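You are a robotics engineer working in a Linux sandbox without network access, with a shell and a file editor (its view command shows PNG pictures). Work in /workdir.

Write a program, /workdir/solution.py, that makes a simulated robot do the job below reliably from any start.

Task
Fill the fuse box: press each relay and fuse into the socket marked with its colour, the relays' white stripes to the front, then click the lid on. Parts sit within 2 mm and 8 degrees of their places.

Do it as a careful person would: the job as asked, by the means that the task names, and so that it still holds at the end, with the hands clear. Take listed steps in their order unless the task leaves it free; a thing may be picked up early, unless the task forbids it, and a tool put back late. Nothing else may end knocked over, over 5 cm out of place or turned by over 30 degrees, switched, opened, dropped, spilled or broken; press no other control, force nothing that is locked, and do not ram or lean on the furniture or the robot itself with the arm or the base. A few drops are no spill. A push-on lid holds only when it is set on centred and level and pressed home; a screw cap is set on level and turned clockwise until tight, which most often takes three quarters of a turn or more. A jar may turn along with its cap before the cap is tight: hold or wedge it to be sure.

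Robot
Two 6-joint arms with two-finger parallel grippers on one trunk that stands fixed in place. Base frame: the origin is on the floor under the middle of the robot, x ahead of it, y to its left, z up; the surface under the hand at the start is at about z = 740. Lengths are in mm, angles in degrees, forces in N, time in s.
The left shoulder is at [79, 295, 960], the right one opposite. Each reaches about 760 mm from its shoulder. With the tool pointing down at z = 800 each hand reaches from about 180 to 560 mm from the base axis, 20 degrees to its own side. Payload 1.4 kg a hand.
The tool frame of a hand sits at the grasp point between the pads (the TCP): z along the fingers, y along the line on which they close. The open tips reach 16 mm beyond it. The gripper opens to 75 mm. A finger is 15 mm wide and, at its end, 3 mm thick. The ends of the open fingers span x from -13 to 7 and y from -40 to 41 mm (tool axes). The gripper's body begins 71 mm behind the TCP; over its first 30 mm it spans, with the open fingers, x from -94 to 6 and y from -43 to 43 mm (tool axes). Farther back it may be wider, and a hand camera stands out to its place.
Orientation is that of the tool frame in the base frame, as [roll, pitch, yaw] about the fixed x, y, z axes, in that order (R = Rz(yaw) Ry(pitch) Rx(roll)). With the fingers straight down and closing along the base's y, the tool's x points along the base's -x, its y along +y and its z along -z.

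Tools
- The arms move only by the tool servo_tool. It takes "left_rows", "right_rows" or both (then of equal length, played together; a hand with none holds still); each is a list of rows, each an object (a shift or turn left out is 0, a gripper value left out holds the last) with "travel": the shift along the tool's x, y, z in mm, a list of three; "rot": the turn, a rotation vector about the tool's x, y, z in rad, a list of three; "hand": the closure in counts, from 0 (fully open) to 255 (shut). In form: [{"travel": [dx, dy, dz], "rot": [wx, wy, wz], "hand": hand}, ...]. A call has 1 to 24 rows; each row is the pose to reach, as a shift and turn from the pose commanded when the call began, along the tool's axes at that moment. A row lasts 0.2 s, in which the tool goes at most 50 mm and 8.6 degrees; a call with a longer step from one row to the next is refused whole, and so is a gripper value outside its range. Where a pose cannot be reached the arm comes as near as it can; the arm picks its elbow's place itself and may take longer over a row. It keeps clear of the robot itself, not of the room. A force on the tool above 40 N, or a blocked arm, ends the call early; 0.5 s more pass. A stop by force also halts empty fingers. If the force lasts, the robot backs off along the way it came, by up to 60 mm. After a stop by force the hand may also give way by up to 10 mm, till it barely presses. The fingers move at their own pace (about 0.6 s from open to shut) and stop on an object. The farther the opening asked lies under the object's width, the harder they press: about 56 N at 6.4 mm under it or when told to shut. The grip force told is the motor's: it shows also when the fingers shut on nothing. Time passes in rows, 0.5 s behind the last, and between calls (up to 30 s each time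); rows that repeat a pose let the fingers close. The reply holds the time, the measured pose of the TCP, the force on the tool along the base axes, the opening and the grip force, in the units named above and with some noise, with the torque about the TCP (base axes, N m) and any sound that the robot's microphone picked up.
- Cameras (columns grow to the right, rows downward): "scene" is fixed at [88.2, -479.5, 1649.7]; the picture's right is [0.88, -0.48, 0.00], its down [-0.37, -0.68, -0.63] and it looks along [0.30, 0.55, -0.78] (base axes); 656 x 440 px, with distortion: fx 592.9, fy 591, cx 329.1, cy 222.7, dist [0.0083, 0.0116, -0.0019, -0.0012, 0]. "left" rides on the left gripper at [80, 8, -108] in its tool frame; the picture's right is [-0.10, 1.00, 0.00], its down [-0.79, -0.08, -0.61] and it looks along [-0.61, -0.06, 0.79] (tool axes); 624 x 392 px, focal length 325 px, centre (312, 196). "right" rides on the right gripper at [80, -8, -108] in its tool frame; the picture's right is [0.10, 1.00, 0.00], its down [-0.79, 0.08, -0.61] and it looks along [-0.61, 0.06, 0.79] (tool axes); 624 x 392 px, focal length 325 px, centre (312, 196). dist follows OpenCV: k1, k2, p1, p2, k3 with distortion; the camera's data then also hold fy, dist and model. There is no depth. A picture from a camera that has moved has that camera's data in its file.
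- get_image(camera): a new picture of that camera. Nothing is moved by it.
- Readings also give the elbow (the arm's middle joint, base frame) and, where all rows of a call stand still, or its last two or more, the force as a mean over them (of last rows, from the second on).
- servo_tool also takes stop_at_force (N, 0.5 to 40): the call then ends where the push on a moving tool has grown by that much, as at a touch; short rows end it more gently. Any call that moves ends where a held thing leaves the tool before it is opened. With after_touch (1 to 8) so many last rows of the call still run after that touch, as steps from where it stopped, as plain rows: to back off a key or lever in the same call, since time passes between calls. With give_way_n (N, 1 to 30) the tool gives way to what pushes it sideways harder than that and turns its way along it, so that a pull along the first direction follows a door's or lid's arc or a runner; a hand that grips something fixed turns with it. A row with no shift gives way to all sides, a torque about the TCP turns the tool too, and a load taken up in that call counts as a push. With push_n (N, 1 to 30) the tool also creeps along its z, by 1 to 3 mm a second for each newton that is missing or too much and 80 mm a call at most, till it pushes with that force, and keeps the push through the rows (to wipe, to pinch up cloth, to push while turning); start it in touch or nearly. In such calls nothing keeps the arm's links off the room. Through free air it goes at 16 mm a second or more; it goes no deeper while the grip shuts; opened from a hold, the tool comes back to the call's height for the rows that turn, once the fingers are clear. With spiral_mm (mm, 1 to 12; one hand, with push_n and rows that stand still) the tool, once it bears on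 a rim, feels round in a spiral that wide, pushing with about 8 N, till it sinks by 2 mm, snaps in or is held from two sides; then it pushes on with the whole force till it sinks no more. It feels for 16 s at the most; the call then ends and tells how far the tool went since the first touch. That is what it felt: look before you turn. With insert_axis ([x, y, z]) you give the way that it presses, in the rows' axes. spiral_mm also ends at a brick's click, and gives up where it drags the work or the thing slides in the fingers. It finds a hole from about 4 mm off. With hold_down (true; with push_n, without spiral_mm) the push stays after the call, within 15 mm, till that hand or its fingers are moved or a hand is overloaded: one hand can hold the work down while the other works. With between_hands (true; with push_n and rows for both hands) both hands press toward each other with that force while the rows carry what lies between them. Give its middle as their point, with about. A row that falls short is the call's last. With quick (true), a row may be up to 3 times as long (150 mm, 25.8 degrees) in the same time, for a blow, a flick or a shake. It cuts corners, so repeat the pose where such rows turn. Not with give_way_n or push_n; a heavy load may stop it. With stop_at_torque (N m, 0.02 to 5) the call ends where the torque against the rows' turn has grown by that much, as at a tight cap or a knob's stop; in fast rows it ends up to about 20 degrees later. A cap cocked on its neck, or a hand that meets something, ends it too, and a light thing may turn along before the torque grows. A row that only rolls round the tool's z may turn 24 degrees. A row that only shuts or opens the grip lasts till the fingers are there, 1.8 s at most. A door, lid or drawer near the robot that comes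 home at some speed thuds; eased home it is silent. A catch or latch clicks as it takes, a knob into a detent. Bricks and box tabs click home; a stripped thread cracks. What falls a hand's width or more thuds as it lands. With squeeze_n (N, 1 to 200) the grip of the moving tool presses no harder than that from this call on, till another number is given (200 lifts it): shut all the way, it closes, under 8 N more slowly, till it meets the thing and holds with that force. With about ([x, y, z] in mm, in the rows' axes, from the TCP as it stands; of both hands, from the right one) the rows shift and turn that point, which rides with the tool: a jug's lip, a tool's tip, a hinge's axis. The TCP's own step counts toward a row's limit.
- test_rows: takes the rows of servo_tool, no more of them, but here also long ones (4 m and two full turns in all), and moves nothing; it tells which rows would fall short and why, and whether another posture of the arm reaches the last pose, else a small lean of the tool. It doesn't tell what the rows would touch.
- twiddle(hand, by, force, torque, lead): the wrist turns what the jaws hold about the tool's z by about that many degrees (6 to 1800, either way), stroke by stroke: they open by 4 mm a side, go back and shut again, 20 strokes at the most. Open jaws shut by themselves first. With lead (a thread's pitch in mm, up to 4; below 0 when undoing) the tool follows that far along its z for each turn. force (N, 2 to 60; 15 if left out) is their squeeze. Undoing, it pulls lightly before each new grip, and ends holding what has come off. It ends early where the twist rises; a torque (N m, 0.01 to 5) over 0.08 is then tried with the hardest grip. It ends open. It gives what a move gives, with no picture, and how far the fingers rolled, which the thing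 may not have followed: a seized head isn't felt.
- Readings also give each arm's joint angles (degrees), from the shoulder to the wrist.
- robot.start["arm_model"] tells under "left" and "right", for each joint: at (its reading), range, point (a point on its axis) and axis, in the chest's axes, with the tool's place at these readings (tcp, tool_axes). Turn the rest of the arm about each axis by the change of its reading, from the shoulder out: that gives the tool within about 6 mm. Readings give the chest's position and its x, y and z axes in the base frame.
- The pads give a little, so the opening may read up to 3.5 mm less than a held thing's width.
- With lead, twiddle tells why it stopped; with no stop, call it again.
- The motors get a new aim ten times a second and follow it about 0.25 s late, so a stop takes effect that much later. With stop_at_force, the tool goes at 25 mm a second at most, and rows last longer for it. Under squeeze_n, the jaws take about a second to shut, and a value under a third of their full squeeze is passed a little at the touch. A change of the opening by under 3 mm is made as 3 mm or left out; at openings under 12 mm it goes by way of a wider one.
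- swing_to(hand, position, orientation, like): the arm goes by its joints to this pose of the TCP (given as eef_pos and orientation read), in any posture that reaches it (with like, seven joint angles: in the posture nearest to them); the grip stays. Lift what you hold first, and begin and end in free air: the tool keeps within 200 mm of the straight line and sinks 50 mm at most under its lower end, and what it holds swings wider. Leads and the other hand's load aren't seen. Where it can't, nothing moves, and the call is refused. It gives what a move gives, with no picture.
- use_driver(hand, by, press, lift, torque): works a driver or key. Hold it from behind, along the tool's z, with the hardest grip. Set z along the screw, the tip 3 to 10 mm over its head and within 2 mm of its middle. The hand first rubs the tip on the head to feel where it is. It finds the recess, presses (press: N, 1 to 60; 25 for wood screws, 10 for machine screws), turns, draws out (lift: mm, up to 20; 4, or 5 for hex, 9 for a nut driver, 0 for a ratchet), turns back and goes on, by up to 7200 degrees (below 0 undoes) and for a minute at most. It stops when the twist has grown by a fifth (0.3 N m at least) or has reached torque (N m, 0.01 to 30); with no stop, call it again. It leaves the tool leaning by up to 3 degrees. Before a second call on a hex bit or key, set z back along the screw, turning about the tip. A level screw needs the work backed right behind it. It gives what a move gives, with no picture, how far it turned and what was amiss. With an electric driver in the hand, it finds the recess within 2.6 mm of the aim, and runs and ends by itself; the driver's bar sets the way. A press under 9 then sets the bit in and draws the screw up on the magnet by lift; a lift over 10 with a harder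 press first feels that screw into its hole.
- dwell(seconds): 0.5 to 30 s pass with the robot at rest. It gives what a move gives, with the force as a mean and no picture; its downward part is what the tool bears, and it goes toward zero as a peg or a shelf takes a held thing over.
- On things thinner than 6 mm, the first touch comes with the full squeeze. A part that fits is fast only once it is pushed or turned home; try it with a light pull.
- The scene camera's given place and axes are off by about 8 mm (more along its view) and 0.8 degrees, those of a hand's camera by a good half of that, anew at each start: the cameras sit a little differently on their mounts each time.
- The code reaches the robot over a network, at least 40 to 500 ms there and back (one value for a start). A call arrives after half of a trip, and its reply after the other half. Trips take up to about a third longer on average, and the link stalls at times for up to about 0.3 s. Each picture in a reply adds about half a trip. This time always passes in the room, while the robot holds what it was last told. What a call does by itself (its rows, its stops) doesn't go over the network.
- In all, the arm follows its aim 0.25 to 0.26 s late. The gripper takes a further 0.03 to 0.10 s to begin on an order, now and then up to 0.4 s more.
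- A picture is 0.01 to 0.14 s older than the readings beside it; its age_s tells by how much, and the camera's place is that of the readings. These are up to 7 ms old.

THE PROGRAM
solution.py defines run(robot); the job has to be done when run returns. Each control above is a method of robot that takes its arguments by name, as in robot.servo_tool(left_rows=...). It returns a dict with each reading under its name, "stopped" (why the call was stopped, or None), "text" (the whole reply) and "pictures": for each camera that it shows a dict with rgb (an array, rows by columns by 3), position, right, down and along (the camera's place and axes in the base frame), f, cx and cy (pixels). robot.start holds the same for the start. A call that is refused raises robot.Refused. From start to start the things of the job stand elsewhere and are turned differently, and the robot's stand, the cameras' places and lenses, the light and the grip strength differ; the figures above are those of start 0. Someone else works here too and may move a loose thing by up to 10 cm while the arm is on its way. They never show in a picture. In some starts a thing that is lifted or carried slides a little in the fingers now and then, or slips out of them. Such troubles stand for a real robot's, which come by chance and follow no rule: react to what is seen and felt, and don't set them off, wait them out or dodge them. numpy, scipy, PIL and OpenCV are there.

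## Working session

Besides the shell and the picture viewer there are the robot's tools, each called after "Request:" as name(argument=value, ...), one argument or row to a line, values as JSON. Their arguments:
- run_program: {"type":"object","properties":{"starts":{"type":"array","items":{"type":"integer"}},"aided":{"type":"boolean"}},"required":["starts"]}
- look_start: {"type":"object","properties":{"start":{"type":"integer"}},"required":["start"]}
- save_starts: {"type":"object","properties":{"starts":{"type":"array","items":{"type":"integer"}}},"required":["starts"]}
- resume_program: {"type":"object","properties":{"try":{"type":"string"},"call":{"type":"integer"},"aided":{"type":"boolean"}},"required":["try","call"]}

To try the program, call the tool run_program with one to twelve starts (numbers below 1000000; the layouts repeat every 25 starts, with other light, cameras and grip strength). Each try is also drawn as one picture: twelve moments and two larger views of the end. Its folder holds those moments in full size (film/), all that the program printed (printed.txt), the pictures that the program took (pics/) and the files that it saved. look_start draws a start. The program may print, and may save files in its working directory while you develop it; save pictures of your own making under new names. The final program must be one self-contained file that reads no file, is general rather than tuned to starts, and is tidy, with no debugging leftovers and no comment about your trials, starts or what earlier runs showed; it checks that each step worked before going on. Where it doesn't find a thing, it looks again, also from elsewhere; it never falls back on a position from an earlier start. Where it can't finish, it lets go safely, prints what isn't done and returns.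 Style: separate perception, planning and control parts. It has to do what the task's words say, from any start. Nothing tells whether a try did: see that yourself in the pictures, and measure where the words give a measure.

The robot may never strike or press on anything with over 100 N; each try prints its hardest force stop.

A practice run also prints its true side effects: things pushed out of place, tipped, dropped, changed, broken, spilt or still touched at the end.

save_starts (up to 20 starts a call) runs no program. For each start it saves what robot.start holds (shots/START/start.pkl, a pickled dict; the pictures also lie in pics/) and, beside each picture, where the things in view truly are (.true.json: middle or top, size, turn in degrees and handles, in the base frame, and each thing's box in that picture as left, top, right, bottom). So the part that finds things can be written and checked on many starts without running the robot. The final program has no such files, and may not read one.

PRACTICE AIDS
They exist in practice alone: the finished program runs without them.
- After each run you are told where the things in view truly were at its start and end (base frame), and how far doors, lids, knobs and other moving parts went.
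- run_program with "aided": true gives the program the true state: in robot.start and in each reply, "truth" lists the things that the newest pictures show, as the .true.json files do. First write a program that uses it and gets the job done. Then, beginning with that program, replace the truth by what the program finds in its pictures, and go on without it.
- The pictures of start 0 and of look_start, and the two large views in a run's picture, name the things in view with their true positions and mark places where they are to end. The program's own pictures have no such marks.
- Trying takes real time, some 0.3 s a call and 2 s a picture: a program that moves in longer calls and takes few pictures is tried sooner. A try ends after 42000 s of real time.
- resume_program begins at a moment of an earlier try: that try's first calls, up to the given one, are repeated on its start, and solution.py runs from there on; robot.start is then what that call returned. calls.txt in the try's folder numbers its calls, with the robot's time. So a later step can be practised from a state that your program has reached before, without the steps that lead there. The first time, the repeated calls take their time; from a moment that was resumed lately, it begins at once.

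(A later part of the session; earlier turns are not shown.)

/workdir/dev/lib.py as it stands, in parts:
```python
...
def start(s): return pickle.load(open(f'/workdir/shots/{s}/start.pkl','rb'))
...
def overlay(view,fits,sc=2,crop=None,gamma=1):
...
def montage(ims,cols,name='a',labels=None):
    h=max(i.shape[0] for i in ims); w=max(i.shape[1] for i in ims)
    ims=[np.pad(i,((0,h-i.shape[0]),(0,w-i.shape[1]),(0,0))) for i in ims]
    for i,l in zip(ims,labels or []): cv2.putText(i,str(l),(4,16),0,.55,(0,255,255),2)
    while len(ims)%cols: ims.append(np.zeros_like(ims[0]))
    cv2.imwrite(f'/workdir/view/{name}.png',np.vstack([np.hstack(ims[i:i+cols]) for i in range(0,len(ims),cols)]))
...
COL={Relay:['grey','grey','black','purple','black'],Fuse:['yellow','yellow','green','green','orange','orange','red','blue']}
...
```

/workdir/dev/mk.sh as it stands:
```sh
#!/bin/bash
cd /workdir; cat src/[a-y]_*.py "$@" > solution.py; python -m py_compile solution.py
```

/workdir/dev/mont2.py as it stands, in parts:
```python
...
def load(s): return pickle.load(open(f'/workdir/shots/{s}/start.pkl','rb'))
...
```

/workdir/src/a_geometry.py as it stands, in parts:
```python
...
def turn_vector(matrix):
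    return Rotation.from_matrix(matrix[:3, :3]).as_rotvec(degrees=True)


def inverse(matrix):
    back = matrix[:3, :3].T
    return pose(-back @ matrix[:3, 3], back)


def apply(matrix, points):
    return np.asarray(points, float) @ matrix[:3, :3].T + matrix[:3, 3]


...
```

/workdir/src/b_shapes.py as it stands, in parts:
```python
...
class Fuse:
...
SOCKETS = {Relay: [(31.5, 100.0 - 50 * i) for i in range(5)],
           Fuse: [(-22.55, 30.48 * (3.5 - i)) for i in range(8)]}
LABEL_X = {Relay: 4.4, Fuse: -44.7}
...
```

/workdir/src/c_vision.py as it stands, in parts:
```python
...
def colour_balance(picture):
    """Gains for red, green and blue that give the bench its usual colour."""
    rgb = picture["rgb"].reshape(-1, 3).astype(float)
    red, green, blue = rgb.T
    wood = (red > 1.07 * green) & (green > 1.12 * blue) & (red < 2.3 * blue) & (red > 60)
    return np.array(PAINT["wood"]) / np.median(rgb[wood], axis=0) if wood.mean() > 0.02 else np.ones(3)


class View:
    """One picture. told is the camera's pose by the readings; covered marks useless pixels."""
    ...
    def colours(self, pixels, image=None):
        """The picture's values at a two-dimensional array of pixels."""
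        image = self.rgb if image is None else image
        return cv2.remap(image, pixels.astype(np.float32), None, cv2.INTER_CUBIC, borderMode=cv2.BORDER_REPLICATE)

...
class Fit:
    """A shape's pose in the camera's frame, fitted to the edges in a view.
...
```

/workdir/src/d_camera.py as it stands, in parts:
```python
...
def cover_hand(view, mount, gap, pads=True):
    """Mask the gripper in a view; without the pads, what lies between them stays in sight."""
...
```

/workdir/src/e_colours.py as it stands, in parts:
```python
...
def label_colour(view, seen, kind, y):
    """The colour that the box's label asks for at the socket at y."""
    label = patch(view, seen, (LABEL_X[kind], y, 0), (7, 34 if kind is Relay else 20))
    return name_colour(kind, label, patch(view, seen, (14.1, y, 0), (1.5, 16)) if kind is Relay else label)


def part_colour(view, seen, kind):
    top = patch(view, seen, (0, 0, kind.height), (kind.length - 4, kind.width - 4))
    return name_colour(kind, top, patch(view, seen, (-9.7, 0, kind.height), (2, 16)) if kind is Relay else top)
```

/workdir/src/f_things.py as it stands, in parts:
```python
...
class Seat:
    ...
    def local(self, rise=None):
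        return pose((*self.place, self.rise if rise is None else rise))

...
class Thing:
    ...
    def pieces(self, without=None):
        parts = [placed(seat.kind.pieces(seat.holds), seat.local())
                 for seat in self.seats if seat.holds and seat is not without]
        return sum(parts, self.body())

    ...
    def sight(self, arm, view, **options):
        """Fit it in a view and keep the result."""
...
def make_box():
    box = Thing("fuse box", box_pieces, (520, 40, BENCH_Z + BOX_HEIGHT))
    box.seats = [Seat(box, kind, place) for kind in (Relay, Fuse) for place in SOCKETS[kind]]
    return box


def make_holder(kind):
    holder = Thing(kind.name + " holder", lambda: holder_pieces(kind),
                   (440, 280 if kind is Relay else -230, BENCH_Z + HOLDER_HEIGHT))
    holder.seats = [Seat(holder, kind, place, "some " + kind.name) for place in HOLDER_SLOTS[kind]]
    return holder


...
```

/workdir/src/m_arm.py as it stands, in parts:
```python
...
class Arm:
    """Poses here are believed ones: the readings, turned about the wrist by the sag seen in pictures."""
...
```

```bash
cd /workdir
cat >> dev/lib.py <<'E'
def load_log(run):
    L=pickle.load(open(glob.glob(f'/workdir/runs/{run}*/log.pkl')[0],'rb'))
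    for e in L:
        if e['name']=='get_image':
            for p in e['r']['pictures'].values():
                if p['rgb'].ndim<3: p['rgb']=cv2.imdecode(p['rgb'],1)
    return L
class FakeRobot:
    def __init__(s,S): s.start=S
def P6(T): return np.r_[T[:3,3],turn_vector(T)]
E
cat > dev/t19.py <<'E'
exec(open('/workdir/dev/lib.py').read())
LAB=['grey','black','purple','black','grey','orange','yellow','blue','green','red','yellow','orange','green']
rows=[]
_nc=name_colour
def name_colour(kind,c,w):
    global last
    last=None if c is None or w is None else (c,w)
    return _nc(kind,c,w)
for s in sorted(int(d) for d in os.listdir('shots')):
    S=start(s)
    for side in ('left','right'):
        a=Arm(FakeRobot(S),side); v=View(S['pictures'][side],a.balance); cover_hand(v,a.mount,75)
        box=make_box(); f=box.sight(a,v,span=160); o=[]
        if f:
            for seat,l in zip(box.seats,LAB):
                c=label_colour(v,f.seen,seat.kind,seat.place[1])
                if c: rows.append((s,side,'label',l,c,*last))
        kind=Relay if side=='left' else Fuse
        h=make_holder(kind); g=h.sight(a,v,span=200)
        if g:
            for seat,l in zip(h.seats,COL[kind]):
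                c=part_colour(v,g.seen@seat.local(),kind)
                if c:
                    sup=Fit(v,kind.pieces(c),g.seen@seat.local(),(1,1,.5,1,1,2),reaches=(3,2)).support; o.append('%.2f'%sup)
                    rows.append((s,side,'part',l,c,*last))
        print(s,side,f and ('%.2f'%f.support,f.count),g and ('%.2f'%g.support,g.count,P6(h.latest)[[0,1,2,5]]),o,a.balance)
pickle.dump(rows,open('/tmp/col.pkl','wb'))
E
python dev/t19.py; python - <<'E'
import pickle,numpy as np
np.set_printoptions(suppress=True,precision=2,linewidth=200)
R=pickle.load(open('/tmp/col.pkl','rb'))
for what in ('label','part'):
  for col in ('red','orange','yellow','green','blue','purple','grey','black'):
    r=[x for x in R if x[2]==what and x[3]==col]
    V=np.array([np.median(c[np.argsort(np.ptp(c,axis=1))[len(c)//2:]],axis=0) for *_,c,w in r])
    hue=np.degrees(np.arctan2(np.sqrt(3)*(V[:,1]-V[:,2]),2*V[:,0]-V[:,1]-V[:,2])); sat=np.ptp(V,axis=1)/V.max(1)
    ratio=np.array([np.percentile(c.mean(1),25)/np.median(w) for *_,c,w in r])
    print(what,col,len(r),'wrong',sum(x[4]!=col for x in r),np.median(V,axis=0),'hue',np.percentile(hue,[0,5,50,95,100]),'sat',np.percentile(sat,[0,50,100]),'ratio',np.percentile(ratio,[0,5,50,95,100]) if col in('grey','black') else '')
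E
```

```text
0 left ('1.00', 243) ('0.94', 337, array([441.8 , 429.55, 760.52,  21.94])) ['0.86', '0.96', '0.79', '1.00', '0.83'] [1.09 1.14 1.08]
0 right ('0.86', 105) ('1.00', 120, array([ 513.02, -184.4 ,  760.57,   -1.24])) ['1.00', '1.00'] [0.85 0.92 0.9 ]
1 left ('0.98', 251) ('0.97', 350, array([434.73, 250.81, 758.04,  37.02])) ['0.89', '0.98', '1.00'] [0.98 1.02 0.97]
1 right ('0.98', 415) ('0.97', 256, array([ 566.55, -231.41,  756.79,   -3.57])) ['1.00', '1.00', '1.00', '0.69', '1.00', '1.00', '1.00', '0.69'] [0.9  0.94 0.91]
2 left ('1.00', 251) ('0.98', 384, array([359.59, 366.22, 760.92,  -7.93])) ['1.00', '1.00', '1.00', '0.98', '0.93'] [0.81 0.86 0.83]
2 right ('0.92', 115) ('0.99', 316, array([ 431.31, -175.25,  758.26,  -14.72])) ['1.00', '1.00', '1.00', '1.00', '1.00', '1.00', '1.00'] [0.76 0.81 0.78]
3 left ('0.98', 263) ('0.94', 369, array([347.49, 287.53, 759.18,  24.15])) ['0.92', '1.00', '0.91', '1.00', '0.91'] [0.91 1.   1.01]
3 right ('0.77', 118) ('0.93', 300, array([ 359.97, -150.04,  763.03,   26.67])) ['0.63', '0.95', '0.89', '0.75', '0.75', '0.95', '1.00'] [0.9  0.95 0.97]
4 left ('0.99', 281) ('0.96', 378, array([360.76, 331.31, 757.18,  16.5 ])) ['0.98', '0.93', '1.00', '0.89'] [1.09 1.13 1.09]
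4 right ('0.92', 72) ('1.00', 242, array([360.26, -84.51, 757.01,  30.76])) ['1.00', '1.00', '1.00', '1.00'] [0.98 0.98 0.94]
5 left ('0.83', 167) ('0.88', 310, array([385.3 , 282.67, 761.71,  15.91])) ['0.83', '0.74', '0.92'] [0.67 0.74 0.74]
5 right ('0.85', 182) ('0.99', 321, array([ 348.96, -243.84,  759.19,  -21.73])) ['1.00', '1.00', '1.00', '0.95', '1.00', '1.00', '0.83', '0.65'] [0.79 0.84 0.85]
6 left ('0.99', 245) ('0.90', 409, array([384.74, 203.55, 760.29, -11.13])) ['0.85', '0.94', '0.96', '1.00', '0.83'] [0.86 0.92 0.92]
6 right ('0.99', 199) ('0.99', 351, array([ 346.12, -206.03,  759.31,   -8.28])) ['1.00', '1.00', '1.00', '0.92', '1.00', '1.00', '0.85', '0.86'] [0.94 1.02 1.08]
7 left ('0.99', 234) ('0.88', 298, array([464.97, 301.66, 759.88, -12.64])) ['0.80', '0.85', '0.80', '0.98'] [1.07 1.18 1.12]
7 right ('0.98', 171) ('1.00', 113, array([ 480.01, -286.65,  754.47,  -15.56])) ['1.00'] [0.86 0.91 0.86]
8 left ('1.00', 221) ('0.89', 387, array([354.29, 266.68, 766.68,  11.94])) ['0.85', '0.79', '0.82', '1.00', '0.83'] [0.79 0.77 0.69]
8 right ('0.98', 199) ('0.99', 168, array([ 443.25, -281.27,  760.92,    7.59])) ['1.00', '1.00', '1.00'] [1.03 1.04 0.97]
9 left ('0.98', 286) ('0.95', 392, array([351.77, 188.29, 763.66,  20.75])) ['0.93', '0.96', '0.84', '1.00'] [1.08 1.14 1.08]
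9 right ('0.98', 125) None [] [0.96 0.99 0.93]
10 left ('0.99', 265) ('0.96', 497, array([349.66, 281.39, 761.24,  25.24])) ['0.99', '0.97', '0.89', '0.98', '0.89'] [0.88 0.88 0.81]
10 right ('1.00', 228) ('0.99', 406, array([ 342.82, -203.94,  761.35,    7.33])) ['1.00', '1.00', '0.96', '0.96', '1.00', '0.90', '0.91', '1.00'] [0.71 0.75 0.73]
11 left ('0.97', 193) ('0.92', 285, array([392.21, 274.71, 761.4 ,   4.59])) ['0.91', '0.86', '0.92'] [1.01 1.07 1.01]
11 right ('0.97', 169) ('1.00', 166, array([ 456.77, -251.96,  761.51,  -28.5 ])) ['1.00', '1.00', '0.94'] [1.01 1.02 0.95]
12 left ('0.97', 278) ('0.92', 467, array([420.45, 290.78, 757.1 ,  23.05])) ['0.94', '0.85', '0.72', '0.93', '0.96'] [0.92 0.97 0.95]
12 right ('0.97', 117) ('0.98', 215, array([ 404.22, -212.21,  759.95,   36.59])) ['1.00', '0.89', '0.71', '0.94', '0.88'] [0.98 1.02 0.98]
13 left ('0.99', 260) ('0.90', 285, array([466.28, 296.67, 761.79,  -7.68])) ['0.78', '0.89', '0.83', '1.00'] [1.05 1.08 0.99]
13 right ('0.92', 189) ('0.98', 190, array([ 409.68, -258.79,  758.51,   22.11])) ['1.00', '1.00', '0.73', '1.00', '1.00'] [0.99 0.99 0.93]
14 left ('0.95', 160) ('0.93', 181, array([455.77, 167.16, 761.53,  17.24])) ['0.91', '0.76'] [0.9  0.96 0.95]
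14 right ('0.99', 178) ('0.99', 130, array([ 510.07, -375.22,  762.09,  -22.12])) ['0.93', '1.00'] [0.93 0.92 0.89]
15 left ('0.99', 263) ('0.94', 322, array([453.92, 268.81, 761.77,  -7.49])) ['0.84', '0.86'] [0.95 1.04 1.02]
15 right ('0.94', 141) ('0.99', 139, array([ 446.74, -251.48,  763.72,   -7.58])) ['1.00', '1.00'] [0.83 0.89 0.87]
16 left ('0.98', 232) ('0.89', 277, array([398.85, 265.79, 761.08, -20.95])) ['0.79', '0.93', '0.87'] [0.96 1.04 1.03]
16 right ('0.97', 152) None [] [0.87 0.99 1.  ]
17 left ('0.98', 296) ('0.94', 399, array([396.58, 298.01, 762.09,  -4.12])) ['0.91', '0.92', '0.92', '1.00', '0.82'] [0.72 0.72 0.66]
17 right ('0.90', 129) None [] [0.74 0.74 0.66]
18 left ('1.00', 273) ('0.95', 369, array([412.82, 263.34, 759.03,  33.52])) ['0.98', '0.98', '0.92', '0.83'] [1.14 1.1  0.96]
18 right ('0.98', 161) ('0.99', 116, array([ 490.9 , -294.34,  758.54,  -37.67])) [] [1.11 1.12 1.01]
19 left ('0.95', 265) ('0.86', 202, array([444.98, 332.13, 756.49,  -3.9 ])) ['0.79', '0.72', '0.78'] [0.97 1.02 1.  ]
19 right ('0.97', 104) ('1.00', 314, array([ 382.43, -143.86,  760.59,   16.85])) ['1.00', '1.00', '1.00', '1.00', '1.00', '1.00'] [0.77 0.76 0.7 ]
20 left ('0.99', 299) ('0.94', 368, array([452.96, 262.27, 759.77,  26.68])) ['0.92', '0.86', '0.81', '0.98', '0.93'] [1.05 1.14 1.1 ]
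20 right ('0.95', 148) None [] [0.95 1.06 1.04]
21 left ('0.95', 200) ('0.89', 241, array([436.41, 213.9 , 761.51,  18.14])) ['0.94', '0.88', '0.80'] [1.2  1.31 1.3 ]
21 right ('0.98', 365) ('0.88', 343, array([ 412.34, -305.46,  756.97,   37.93])) ['1.00', '1.00', '0.96', '0.95', '1.00', '0.95', '1.00', '1.00'] [0.96 1.06 1.07]
22 left ('0.99', 205) ('0.92', 370, array([415.89, 187.67, 760.15,  24.49])) ['0.94', '0.85', '0.80', '0.93', '0.90'] [1.18 1.24 1.12]
22 right ('0.90', 188) ('0.99', 140, array([ 472.58, -337.68,  757.73,  -23.74])) ['0.94', '1.00', '1.00'] [0.94 0.96 0.84]
23 left ('0.88', 187) None [] [0.88 0.88 0.81]
23 right ('0.77', 180) ('0.63', 142, array([ 469.33, -143.52,  799.45,    3.87])) ['0.07', '0.09', '0.20', '0.36', '0.40', '0.00'] [0.85 0.82 0.73]
24 left ('0.81', 262) ('0.95', 452, array([434.09, 303.59, 756.  ,  27.51])) ['0.95', '0.93', '0.78', '0.96', '0.93'] [0.82 0.84 0.82]
24 right ('0.97', 210) ('0.91', 67, array([ 557.12, -284.43,  755.5 ,   19.88])) ['1.00'] [1.06 1.08 1.04]
25 left ('0.85', 285) ('0.97', 364, array([444.9 , 424.95, 759.82,  22.19])) ['0.89', '0.93', '1.00', '0.93'] [0.76 0.75 0.69]
25 right ('0.89', 147) ('1.00', 131, array([ 515.78, -186.76,  758.71,   -1.72])) ['1.00', '1.00', '1.00'] [0.87 0.86 0.81]
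27 left ('0.83', 230) ('0.86', 371, array([353.57, 367.22, 759.26,  -8.33])) ['0.76', '0.80', '0.79', '0.84', '0.77'] [0.94 0.99 0.97]
27 right ('0.89', 160) ('0.99', 307, array([ 432.27, -173.41,  758.97,  -14.91])) ['1.00', '1.00', '1.00', '1.00', '1.00', '1.00', '1.00'] [0.88 0.92 0.9 ]
29 left ('0.98', 252) ('0.91', 291, array([361.46, 331.24, 757.58,  16.23])) ['0.95', '0.86', '0.85', '0.79'] [1.01 1.06 1.02]
29 right ('0.90', 61) ('1.00', 228, array([362.21, -85.38, 757.6 ,  30.37])) ['1.00', '1.00', '1.00', '1.00'] [0.92 1.   1.01]
36 left ('0.99', 255) ('0.94', 430, array([396.03, 276.49, 763.05,   4.62])) ['0.91', '0.89', '0.98', '1.00', '0.92'] [1.22 1.23 1.12]
36 right ('0.99', 342) ('0.98', 337, array([ 451.51, -253.03,  759.73,  -28.7 ])) ['1.00', '1.00', '1.00', '0.96', '1.00', '1.00', '1.00', '0.86'] [1.18 1.21 1.1 ]
45 left ('0.96', 293) ('0.96', 261, array([452.8 , 264.39, 759.93,  26.72])) ['0.94', '1.00', '0.93'] [0.98 0.99 0.93]
45 right ('0.98', 122) None [] [0.96 0.95 0.91]
54 left ('0.97', 273) ('0.92', 317, array([360.48, 330.45, 757.03,  16.46])) ['0.94', '0.88', '1.00', '0.83'] [1.1 1.2 1.1]
54 right ('0.99', 195) ('0.92', 312, array([355.45, -88.55, 759.91,  30.71])) ['1.00', '1.00', '0.85', '0.80', '0.20', '1.00', '0.91', '0.91'] [0.93 1.06 1.03]
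70 left ('0.97', 312) ('0.95', 254, array([453.76, 263.98, 759.47,  26.63])) ['0.94', '0.98', '1.00'] [0.89 1.   1.04]
70 right ('1.00', 204) ('1.00', 90, array([ 561.65, -305.39,  762.53,   -0.19])) ['1.00', '1.00'] [0.81 0.94 0.97]
label red 23 wrong 17 [203.39  63.66  58.46] hue [0.55 1.07 1.59 3.41 3.57] sat [0.5  0.68 0.81] ratio 
label orange 76 wrong 42 [219.88 147.47  76.83] hue [20.88 21.68 30.8  44.31 47.45] sat [0.36 0.64 0.83] ratio 
label yellow 65 wrong 0 [226.22 213.24  71.16] hue [49.87 50.72 58.94 62.47 64.46] sat [0.31 0.7  0.89] ratio 
label green 76 wrong 0 [ 76.23 183.56 101.22] hue [120.9  126.33 131.15 132.83 133.75] sat [0.34 0.59 0.69] ratio 
label blue 40 wrong 0 [ 74.89 136.61 226.64] hue [-161.12 -156.62 -144.05 -139.01 -137.6 ] sat [0.41 0.67 0.76] ratio 
label purple 33 wrong 27 [151.09 124.77 183.77] hue [-100.04  -97.69  -92.19  -69.4   -62.09] sat [0.14 0.31 0.52] ratio 
label grey 68 wrong 0 [155.77 161.39 164.7 ] hue [-176.74 -172.9  -152.63  167.41  173.38] sat [0.02 0.05 0.1 ] ratio [0.45 0.52 0.63 0.86 0.97]
label black 66 wrong 22 [154.01 153.8  150.69] hue [-178.59   30.22   68.12  146.75  175.35] sat [0.01 0.04 0.16] ratio [0.15 0.19 0.38 0.6  0.64]
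part red 15 wrong 7 [209.01  62.03  55.31] hue [ 1.49  1.51  1.94 19.62 57.  ] sat [0.23 0.76 0.83] ratio 
part orange 28 wrong 16 [217.95 135.26  67.73] hue [-150.05   20.99   30.14   52.43   55.4 ] sat [0.08 0.68 0.86] ratio 
part yellow 37 wrong 0 [219.01 198.46  45.07] hue [-100.81   49.97   55.33   61.47   65.76] sat [0.04 0.76 0.93] ratio 
part green 35 wrong 2 [ 60.37 180.53  85.09] hue [-153.45   83.99  131.97  138.46  142.48] sat [0.05 0.68 0.73] ratio 
part blue 14 wrong 1 [ 70.93 124.74 205.95] hue [-165.96 -161.45 -142.85  -75.38   41.56] sat [0.12 0.7  0.78] ratio 
part purple 27 wrong 2 [103.14  69.72 145.92] hue [-97.07 -96.05 -91.69 -86.84 -86.35] sat [0.35 0.54 0.61] ratio 
part grey 56 wrong 6 [153.55 158.62 160.75] hue [-178.67 -172.89 -153.65  173.36  178.59] sat [0.02 0.05 0.08] ratio [0.41 0.44 0.62 0.78 0.81]
part black 42 wrong 0 [163.65 164.26 160.09] hue [-176.05  -14.56   79.29  164.46  173.79] sat [0.01 0.05 0.22] ratio [0.1  0.13 0.22 0.36 0.43]
```

```bash
cd /workdir; cat > dev/t20.py <<'E'
exec(open('/workdir/dev/lib.py').read())
R=pickle.load(open('/tmp/col.pkl','rb'))
def viv(c): return np.median(c[np.argsort(np.ptp(c,axis=1))[len(c)//2:]],axis=0)
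def hue(V): return np.degrees(np.arctan2(np.sqrt(3)*(V[1]-V[2]),2*V[0]-V[1]-V[2]))
from collections import defaultdict
D=defaultdict(list)
for s,side,what,l,c,cc,w in R:
    if l in('orange','yellow','red'): D[s,side,what].append((l[0],int(hue(viv(cc))),tuple(viv(cc).astype(int).tolist())))
for k,v in D.items():
    if any(x[0]=='o' and x[1]>38 for x in v) or any(x[0]=='y' and x[1]<49 for x in v): print(k,v)
ims=[];lab=[]
for s,side in [(5,'left'),(17,'left'),(24,'left'),(27,'left'),(3,'right'),(23,'right'),(10,'right'),(13,'right')]:
    S=start(s); ims.append(S['pictures'][side]['rgb'][::-1,::-1,::-1][100:].copy()); lab.append(f'{s} {side}')
montage(ims,2,labels=lab)
E
python dev/t20.py
```

```text
(2, 'left', 'label') [('o', 44, (206, 185, 126)), ('y', 59, (178, 177, 95)), ('o', 47, (205, 189, 131))]
(5, 'left', 'label') [('o', 44, (155, 138, 97)), ('y', 60, (168, 169, 109))]
(5, 'right', 'part') [('y', 59, (194, 194, 109)), ('y', 59, (198, 197, 118)), ('o', 46, (201, 186, 137)), ('o', 54, (201, 194, 144)), ('r', 3, (197, 105, 100))]
(8, 'left', 'label') [('o', 46, (176, 148, 63)), ('y', 59, (175, 173, 53))]
(10, 'right', 'label') [('o', 38, (178, 133, 60)), ('y', 60, (180, 180, 54)), ('o', 42, (180, 146, 74))]
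(10, 'right', 'part') [('y', 60, (180, 180, 105)), ('y', 59, (180, 180, 115)), ('o', 49, (179, 162, 92)), ('o', 55, (180, 173, 105)), ('r', 3, (177, 83, 76))]
(17, 'left', 'label') [('o', 40, (167, 132, 63)), ('y', 59, (167, 167, 71)), ('r', 3, (167, 69, 61)), ('y', 60, (160, 161, 81))]
(23, 'left', 'label') [('o', 40, (201, 169, 108)), ('y', 54, (206, 195, 93))]
(23, 'right', 'label') [('o', 29, (185, 130, 78)), ('r', 2, (186, 77, 72)), ('y', 59, (186, 186, 78)), ('o', 47, (186, 170, 116))]
(23, 'right', 'part') [('y', -100, (111, 109, 114)), ('o', 30, (138, 114, 89)), ('r', 56, (124, 123, 95))]
```

View /workdir/view/a.png

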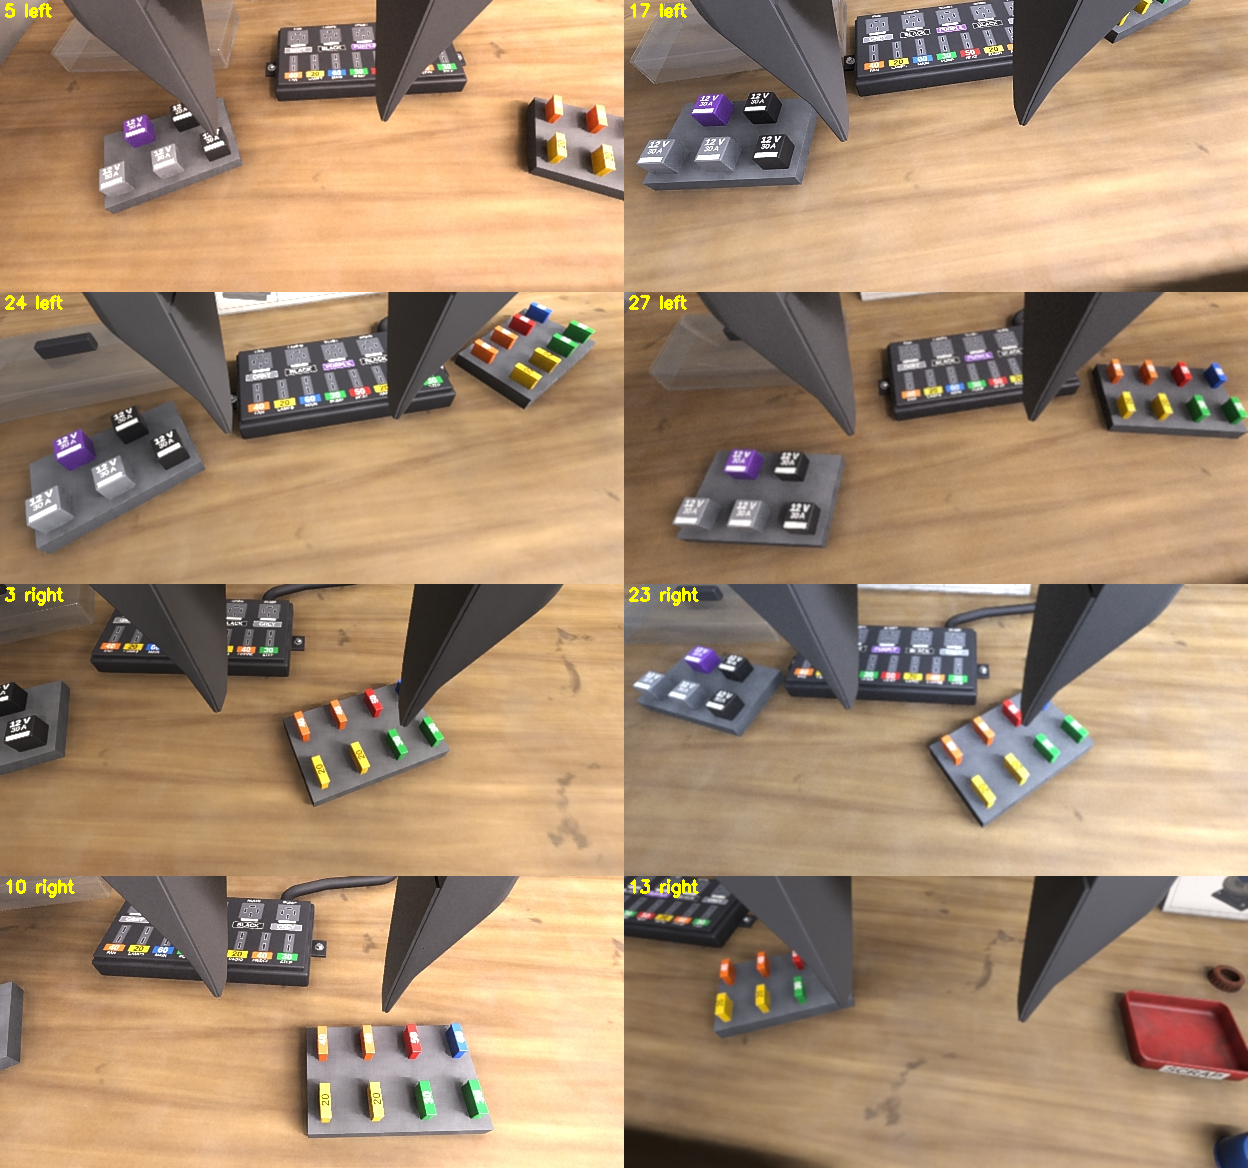

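```bash
cd /workdir; cat > dev/t19.py <<'E'
exec(open('/workdir/dev/lib.py').read())
LAB=['grey','black','purple','black','grey','orange','yellow','blue','green','red','yellow','orange','green']
if not os.path.exists('/tmp/fits.pkl'):
    out=[]
    for s in sorted(int(d) for d in os.listdir('shots')):
        S=start(s)
        for side in ('left','right'):
            a=Arm(FakeRobot(S),side); v=View(S['pictures'][side],a.balance); cover_hand(v,a.mount,75)
            box=make_box(); f=box.sight(a,v,span=160)
            kind=Relay if side=='left' else Fuse
            h=make_holder(kind); g=h.sight(a,v,span=200)
            out.append((s,side,a.balance,a.mount,f and f.seen,g.seen if g and g.support>.8 else None))
    pickle.dump(out,open('/tmp/fits.pkl','wb'))
rows=[]
_nc=name_colour
def name_colour(kind,c,w):
    global last
    last=None if c is None or w is None else (c,w)
    return _nc(kind,c,w)
for s,side,bal,mount,f,g in pickle.load(open('/tmp/fits.pkl','rb')):
    v=View(start(s)['pictures'][side],bal); cover_hand(v,mount,75); kind=Relay if side=='left' else Fuse
    if f is not None:
        for seat,l in zip(make_box().seats,LAB):
            c=label_colour(v,f,seat.kind,seat.place[1])
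            if c: rows.append((s,side,'label',l,c,*last))
    if g is not None:
        for k,(seat,l) in enumerate(zip(make_holder(kind).seats,COL[kind])):
            c=part_colour(v,g@seat.local(),kind)
            if c and not (s%25==4 and kind is Fuse and k==4): rows.append((s,side,'part',l,c,*last))
for what in ('label','part'):
  for col in ('red','orange','yellow','green','blue','purple','grey','black'):
    r=[x for x in rows if x[2]==what and x[3]==col]
    V=np.array([vivid(c) for *_,c,w in r])
    hue=np.degrees(np.arctan2(np.sqrt(3)*(V[:,1]-V[:,2]),2*V[:,0]-V[:,1]-V[:,2])); sat=np.ptp(V,axis=1)/(V.max(1)+40)
    ratio=np.array([np.percentile(c.mean(1),10)/np.median(w) for *_,c,w in r])
    print(what,col,len(r),'wrong',[x[:2] for x in r if x[4]!=col][:5],'hue',np.percentile(hue,[0,5,50,95,100]),'sat',np.percentile(sat,[0,50,100]),*(('ratio',np.percentile(ratio,[0,5,50,95,100])) if col in('grey','black') else ()))
E
cat > src/e_colours.py <<'E'
# ======================================================================================
# Perception: colours
# ======================================================================================

HUES = {"red": 0, "orange": 22, "yellow": 58, "green": 131, "blue": 216, "purple": 268}


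def patch(view, seen, middle, size):
    """The colours on a rectangle or in a box of a shape; None where much of it is out of sight."""
    grid = np.stack(np.meshgrid(*(np.linspace(-s / 2, s / 2, 15 if s else 1) for s in size)), -1).reshape(-1, 3)
    pixels = view.pixels(apply(seen, grid + middle))
    usable = view.usable(pixels)
    return np.maximum(view.colours(pixels[None])[0][usable], 0) if usable.mean() > 0.8 else None


def purity(colours):
    return np.ptp(colours, axis=-1) / (colours.max(-1) + 40)


def hue(colours):
    red, green, blue = np.moveaxis(colours, -1, 0)
    return np.degrees(np.arctan2(np.sqrt(3) * (green - blue), 2 * red - green - blue))


def hue_gap(colours, name):
    return np.abs((hue(colours) - HUES[name] + 180) % 360 - 180)


def vivid(colours):
    """A patch's colour where lettering and glare wash it out least."""
    return np.median(colours[np.argsort(-purity(colours))[:len(colours) // 5]], axis=0)


def name_colour(kind, colours, grey):
    """Which of a kind's colours a lettered patch has; a mid-grey patch nearby tells grey from black."""
    if colours is None or grey is None:
        return None
    colour = vivid(colours)
    name = min((name for name in kind.colours if name in HUES), key=lambda name: hue_gap(colour, name))
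    if kind is Relay and (purity(colour) < 0.17 or hue_gap(colour, name) > 35):
        return "grey" if np.percentile(colours.mean(1), 10) > 0.8 * np.median(grey) else "black"
    return name


def label_colour(view, seen, kind, y):
    """The colour that the box's label asks for at the socket at y."""
    if kind is Relay:
        return name_colour(kind, patch(view, seen, (LABEL_X[kind], y, 0), (7, 36, 0)),
                           patch(view, seen, (SOCKETS[kind][0][0], y, 0), (26, 26, 0)))
    label = patch(view, seen, (LABEL_X[kind], y, 0), (11, 25, 0))
    return name_colour(kind, label, label)


def part_colour(view, seen, kind):
    body = patch(view, seen, (0, 0, 0.6 * kind.height), (kind.length - 4, kind.width - 4, 0.7 * kind.height))
    stripe = patch(view, seen, (-9.7, 0, kind.height), (2, 16, 0)) if kind is Relay else body
    return name_colour(kind, body, None if stripe is None else 0.3 * stripe)


E
python dev/t19.py
```

```text
label red 23 wrong [] hue [0.72 0.92 1.47 3.44 3.84] sat [0.45 0.58 0.69]
label orange 74 wrong [(2, 'left'), (2, 'left'), (5, 'left'), (8, 'left'), (23, 'right')] hue [21.36 22.53 31.06 44.17 47.4 ] sat [0.31 0.56 0.72]
label yellow 62 wrong [] hue [48.   48.89 55.28 58.96 61.06] sat [0.34 0.66 0.82]
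label green 75 wrong [] hue [127.23 128.17 130.92 133.22 134.61] sat [0.42 0.5  0.6 ]
label blue 40 wrong [] hue [-157.06 -155.78 -144.12 -139.09 -137.46] sat [0.41 0.58 0.66]
label purple 30 wrong [(23, 'left')] hue [-97.49 -95.4  -92.05 -73.33 -71.78] sat [0.16 0.31 0.5 ]
label grey 57 wrong [] hue [-177.91 -170.06 -153.91  122.43  177.34] sat [0.02 0.05 0.09] ratio [1.18 1.19 1.3  1.36 1.39]
label black 60 wrong [] hue [-171.91 -132.31   47.18  139.69  176.76] sat [0.02 0.04 0.15] ratio [0.06 0.17 0.43 0.71 0.77]
part red 14 wrong [] hue [0.83 0.87 1.66 2.03 2.19] sat [0.51 0.67 0.7 ]
part orange 26 wrong [(10, 'right')] hue [20.96 21.62 22.32 33.43 49.23] sat [0.41 0.71 0.75]
part yellow 35 wrong [] hue [48.63 48.9  49.77 57.53 59.19] sat [0.49 0.78 0.82]
part green 33 wrong [] hue [126.54 129.72 132.67 136.51 139.36] sat [0.47 0.57 0.63]
part blue 14 wrong [] hue [-147.22 -146.44 -139.25 -138.2  -137.88] sat [0.48 0.63 0.66]
part purple 28 wrong [] hue [-95.13 -95.   -92.73 -88.68 -85.85] sat [0.43 0.46 0.5 ]
part grey 56 wrong [(21, 'left'), (21, 'left'), (22, 'left'), (22, 'left')] hue [-172.66 -168.85 -153.43  170.57  179.68] sat [0.03 0.05 0.08] ratio [0.48 0.63 1.44 2.02 2.29]
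part black 42 wrong [(6, 'left'), (8, 'left'), (29, 'left')] hue [-143.35 -141.41   38.6   151.28  175.77] sat [0.02 0.05 0.13] ratio [0.21 0.23 0.49 0.81 0.82]
```

```bash
cd /workdir; python - <<'E'
s=open('src/e_colours.py').read()
s=s[:s.index('def name_colour')]+'''def name_colour(kind, colours, middle_grey):
    """Which of a kind's colours a lettered patch has; a brightness between them tells grey from black."""
    colour = vivid(colours)
    name = min((name for name in kind.colours if name in HUES), key=lambda name: hue_gap(colour, name))
    if kind is Relay and (purity(colour) < 0.14 or hue_gap(colour, name) > 35):
        return "grey" if np.percentile(colours.mean(1), 10) > middle_grey else "black"
    white_letters = np.percentile(colours[:, 2], 90) - colour[2] > 0.4 * np.ptp(colour)
    return "orange" if name == "yellow" and white_letters else name


def label_colour(view, seen, kind, y):
    """The colour that the box's label asks for at the socket at y."""
    x = SOCKETS[kind][0][0]
    label = patch(view, seen, (LABEL_X[kind], y, 0), (7, 36, 0) if kind is Relay else (8, 22, 0))
    plate = patch(view, seen, (x, y, 0), (kind.length - 2, kind.width - 2, 0))
    return None if label is None or plate is None else name_colour(kind, label, 0.97 * np.median(plate))


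def part_colour(view, seen, kind):
    """The colour of an upright part; a relay's white stripe gives the scale of brightness."""
    top = patch(view, seen, (0, 0, kind.height), (kind.length - 4, kind.width - 3, 0))
    return None if top is None else name_colour(kind, top, 0.42 * np.percentile(top.mean(1), 92))


'''
open('src/e_colours.py','w').write(s)
t=open('dev/t19.py').read()
t=t.replace("ratio=np.array([np.percentile(c.mean(1),10)/np.median(w) for *_,c,w in r])","ratio=np.array([np.percentile(c.mean(1),10)/w if col in ('grey','black') else (np.percentile(c[:,2],90)-vivid(c)[2])/np.ptp(vivid(c)) for *_,c,w in r])").replace("if col in('grey','black') else ()","if col in('grey','black','orange','yellow') else ()")
open('dev/t19.py','w').write(t)
E
python dev/t19.py
```

```text
label red 23 wrong [] hue [0.83 0.94 1.63 3.39 3.68] sat [0.46 0.6  0.71]
label orange 65 wrong [] hue [21.49 22.65 30.2  43.02 48.89] sat [0.34 0.58 0.74] ratio [0.62 0.68 0.8  0.95 1.  ]
label yellow 62 wrong [(0, 'left'), (1, 'left'), (1, 'right'), (2, 'left'), (3, 'left')] hue [48.41 48.84 54.41 58.79 60.79] sat [0.35 0.71 0.81] ratio [0.26 0.29 0.62 1.28 1.81]
label green 64 wrong [] hue [126.46 128.35 130.88 133.53 135.2 ] sat [0.4  0.52 0.6 ]
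label blue 38 wrong [] hue [-158.   -156.46 -144.23 -139.22 -137.42] sat [0.39 0.59 0.67]
label purple 30 wrong [] hue [-97.49 -95.4  -92.05 -73.33 -71.78] sat [0.16 0.31 0.5 ]
label grey 57 wrong [] hue [-177.91 -170.06 -153.91  122.43  177.34] sat [0.02 0.05 0.09] ratio [1.22 1.23 1.34 1.4  1.43]
label black 60 wrong [] hue [-171.91 -132.31   47.18  139.69  176.76] sat [0.02 0.04 0.15] ratio [0.06 0.18 0.44 0.73 0.79]
part red 14 wrong [] hue [1.45 1.58 1.92 3.52 4.05] sat [0.42 0.67 0.72]
part orange 26 wrong [] hue [20.84 22.64 30.58 52.01 54.3 ] sat [0.24 0.6  0.75] ratio [0.73 0.75 0.92 1.07 1.11]
part yellow 36 wrong [(0, 'right'), (1, 'right'), (3, 'right'), (3, 'right'), (5, 'right')] hue [50.1  50.13 53.07 59.01 59.61] sat [0.43 0.73 0.81] ratio [0.16 0.17 0.39 0.85 0.94]
part green 33 wrong [] hue [129.67 130.33 132.62 138.38 142.45] sat [0.43 0.59 0.63]
part blue 13 wrong [] hue [-166.88 -161.84 -144.09 -139.21 -139.06] sat [0.38 0.62 0.68]
part purple 26 wrong [] hue [-94.51 -93.89 -91.24 -87.1  -86.64] sat [0.4  0.45 0.5 ]
part grey 56 wrong [(7, 'left'), (7, 'left'), (13, 'left'), (20, 'left'), (45, 'left')] hue [-178.35 -172.96 -155.64  175.24  178.73] sat [0.02 0.05 0.08] ratio [0.89 0.96 1.38 1.76 1.85]
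part black 41 wrong [] hue [-160.93 -143.37   48.84  168.69  176.11] sat [0.01 0.06 0.17] ratio [0.09 0.17 0.42 0.6  0.73]
```

```bash
cd /workdir; cat > dev/t21.py <<'E'
exec(open('/workdir/dev/lib.py').read())
LAB=['grey','black','purple','black','grey','orange','yellow','blue','green','red','yellow','orange','green']
from collections import defaultdict
D=defaultdict(list)
def lum(c): return c@np.array([.3,.59,.11])
for s,side,bal,mount,f,g in pickle.load(open('/tmp/fits.pkl','rb')):
    v=View(start(s)['pictures'][side],bal); cover_hand(v,mount,75); kind=Relay if side=='left' else Fuse
    if f is not None:
        for seat,l in zip(make_box().seats,LAB):
            if l in('orange','yellow'):
                m=(LABEL_X[Fuse],seat.place[1],0); a=patch(v,f,m,(5,20,0)); b=patch(v,f,m,(5,10,0))
                if a is not None and b is not None: D['label',l].append((lum(b).mean()/lum(a).mean(),hue(vivid(a))))
    if g is not None:
        for k,(seat,l) in enumerate(zip(make_holder(kind).seats,COL[kind])):
            if s%25==4 and kind is Fuse and k==4: continue
            T=g@seat.local()
            if l in('orange','yellow'):
                a=patch(v,T,(0,0,22),(24,4,0)); b=patch(v,T,(0,0,22),(12,4,0)); c=patch(v,T,(-14.2,0,9),(0,5,14))
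                if a is not None and b is not None and c is not None: D['part',l].append((lum(b).mean()/lum(a).mean(),hue(vivid(a)),hue(vivid(c))))
            if l in('grey','black'):
                a=patch(v,T,(0,0,26),(24,24,0)); b=patch(v,T,(0,0,0),(40,40,0)); c=patch(v,T,(-14,0,13),(0,22,18))
                if a is not None and b is not None and c is not None: D['part',l].append([np.percentile(lum(a),q)/np.percentile(lum(a),92) for q in (10,20,30,40)]+[np.median(lum(c))/np.percentile(lum(a),92)])
for k,v in sorted(D.items()): print(k,len(v)); print(np.percentile(np.array(v),[0,5,50,95,100],axis=0).T)
E
python dev/t21.py
```

```text
('label', 'orange') 76
[[ 1.04  1.06  1.11  1.17  1.17]
 [20.79 22.3  30.79 41.1  48.47]]
('label', 'yellow') 65
[[ 0.71  0.76  0.84  1.    1.01]
 [47.34 48.83 53.45 58.14 61.13]]
('part', 'black') 40
[[0.04 0.06 0.18 0.27 0.29]
 [0.08 0.11 0.2  0.34 0.42]
 [0.11 0.14 0.23 0.41 0.51]
 [0.12 0.16 0.33 0.55 0.59]
 [0.09 0.09 0.16 0.24 0.31]]
('part', 'grey') 53
[[0.35 0.4  0.57 0.75 0.78]
 [0.4  0.42 0.59 0.76 0.8 ]
 [0.41 0.43 0.62 0.78 0.81]
 [0.44 0.46 0.63 0.81 0.83]
 [0.27 0.29 0.46 0.63 0.66]]
('part', 'orange') 26
[[ 1.03  1.03  1.13  1.2   1.2 ]
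 [21.56 22.77 30.22 52.16 55.04]
 [18.74 19.14 21.34 23.08 23.89]]
('part', 'yellow') 35
[[ 0.86  0.87  0.91  0.95  0.98]
 [50.07 50.15 52.72 58.97 60.26]
 [46.15 47.04 49.11 58.6  60.34]]
```

```bash
cd /workdir; python - <<'E'
s=open('src/e_colours.py').read()
s=s[:s.index('def name_colour')]+'''def brightness(colours):
    return colours @ (0.3, 0.59, 0.11)


def name_colour(kind, colours, middle_grey=0.0):
    """Which of a kind's colours a lettered patch has; a brightness between them tells grey from black."""
    colour = vivid(colours)
    name = min((name for name in kind.colours if name in HUES), key=lambda name: hue_gap(colour, name))
    if kind is Relay and (purity(colour) < 0.14 or hue_gap(colour, name) > 35):
        return "grey" if np.percentile(brightness(colours), 10) > middle_grey else "black"
    return name


def label_colour(view, seen, kind, y):
    """The colour that the box's label asks for at the socket at y."""
    middle = LABEL_X[kind], y, 0
    if kind is Relay:
        label, plate = patch(view, seen, middle, (7, 36, 0)), patch(view, seen, (SOCKETS[kind][0][0], y, 0), (26, 26, 0))
        return None if label is None or plate is None else name_colour(kind, label, 0.97 * np.median(plate))
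    label, number = patch(view, seen, middle, (5, 20, 0)), patch(view, seen, middle, (5, 10, 0))
    if label is None or number is None:
        return None
    name = name_colour(kind, label)
    # In bright light orange pales toward yellow, but its number is white where yellow's is black.
    lighter = 100 * (brightness(number).mean() / brightness(label).mean() - 1)
    return "orange" if name == "yellow" and hue(vivid(label)) - lighter < 46 else name


def part_colour(view, seen, kind):
    """The colour of an upright part: a relay's by its top, against its white stripe, a fuse's by its shaded side."""
    if kind is Relay:
        top = patch(view, seen, (0, 0, kind.height), (24, 24, 0))
        return None if top is None else name_colour(kind, top, 0.32 * np.percentile(brightness(top), 92))
    side = patch(view, seen, (-14.2, 0, 9), (0, 5, 14))
    return None if side is None else name_colour(kind, side)


'''
s=s.replace('"orange": 22, "yellow": 58','"orange": 22, "yellow": 51')
open('src/e_colours.py','w').write(s)
t=open('dev/t19.py').read()
t=t.replace("def name_colour(kind,c,w):","def name_colour(kind,c,w=0):")
open('dev/t19.py','w').write(t)
E
python dev/t19.py | cut -c1-150
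```

```text
label red 23 wrong [] hue [0.73 0.87 1.65 3.31 3.45] sat [0.46 0.6  0.72]
label orange 76 wrong [] hue [20.79 22.3  30.79 41.1  48.47] sat [0.32 0.58 0.76] ratio [0.59 0.63 0.81 0.94 1.13]
label yellow 65 wrong [] hue [47.34 48.83 53.45 58.14 61.13] sat [0.38 0.73 0.83] ratio [0.12 0.23 0.55 1.15 1.55]
label green 76 wrong [] hue [127.72 128.2  131.23 133.67 135.68] sat [0.38 0.54 0.61]
label blue 40 wrong [] hue [-157.51 -155.94 -144.41 -139.04 -137.75] sat [0.38 0.6  0.69]
label purple 30 wrong [] hue [-97.49 -95.4  -92.05 -73.33 -71.78] sat [0.16 0.31 0.5 ]
label grey 57 wrong [] hue [-177.91 -170.06 -153.91  122.43  177.34] sat [0.02 0.05 0.09] ratio [1.22 1.23 1.34 1.4  1.43]
label black 60 wrong [] hue [-171.91 -132.31   47.18  139.69  176.76] sat [0.02 0.04 0.15] ratio [0.06 0.18 0.44 0.73 0.79]
part red 17 wrong [] hue [0.18 0.31 1.37 2.09 2.19] sat [0.6  0.64 0.69]
part orange 28 wrong [] hue [18.74 19.16 21.34 23.02 23.89] sat [0.64 0.72 0.76] ratio [0.08 0.09 0.15 0.2  0.21]
part yellow 38 wrong [] hue [45.53 46.38 49.03 58.3  60.34] sat [0.52 0.72 0.84] ratio [0.13 0.16 0.26 0.34 0.36]
part green 38 wrong [] hue [126.58 127.23 129.86 131.7  132.26] sat [0.38 0.49 0.58]
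part blue 16 wrong [] hue [-140.29 -139.4  -138.12 -137.1  -136.45] sat [0.56 0.63 0.67]
part purple 26 wrong [] hue [-93.92 -93.37 -91.54 -87.23 -85.48] sat [0.4  0.45 0.5 ]
part grey 56 wrong [] hue [-179.33 -170.19 -156.22  173.64  179.56] sat [0.03 0.05 0.08] ratio [1.1  1.26 1.82 2.34 2.43]
part black 41 wrong [] hue [-157.48 -130.87   53.88  169.94  175.49] sat [0.03 0.05 0.16] ratio [0.12 0.18 0.55 0.83 0.88]
```

```bash
cd /workdir; cat > dev/t22.py <<'E'
exec(open('/workdir/dev/lib.py').read())
L=load_log('014'); S=start(0); ims=[]
for e in L:
    for m in e.get('marks',[]):
        if m['what']=='track' and m['width']==9:
            side=list(e['r']['pictures'])[0]; v=View(e['r']['pictures'][side],colour_balance(S['pictures'][side])); cover_hand(v,m['mount'],10,pads=False)
            for G in (m['first'],m['grip']):
                f=Fit(v,Fuse.pieces(m['colour']),inverse(m['mount'])@G,(1.5,1,1.5,1,3,1)); print(e['n'],P6(inverse(m['first'])@m['mount']@f.seen),f.support,f.count)
                ims.append(overlay(v,[f],6,(270,70,350,200))[::-1,::-1].copy())
montage(ims,4)
E
python dev/t22.py
```

```text
129 [ 0.54 -0.11 -0.35 -0.59  1.51 -0.27] 0.8 28
129 [ 2.01 -0.63 -4.38 -0.19 14.04 -1.55] 0.8611111111111112 31
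131 [ 0.43 -0.05 -0.26 -0.59  1.57  0.18] 0.9714285714285714 34
131 [ 0.61 -0.08 -0.34 -1.    1.56  0.31] 0.9714285714285714 34
```

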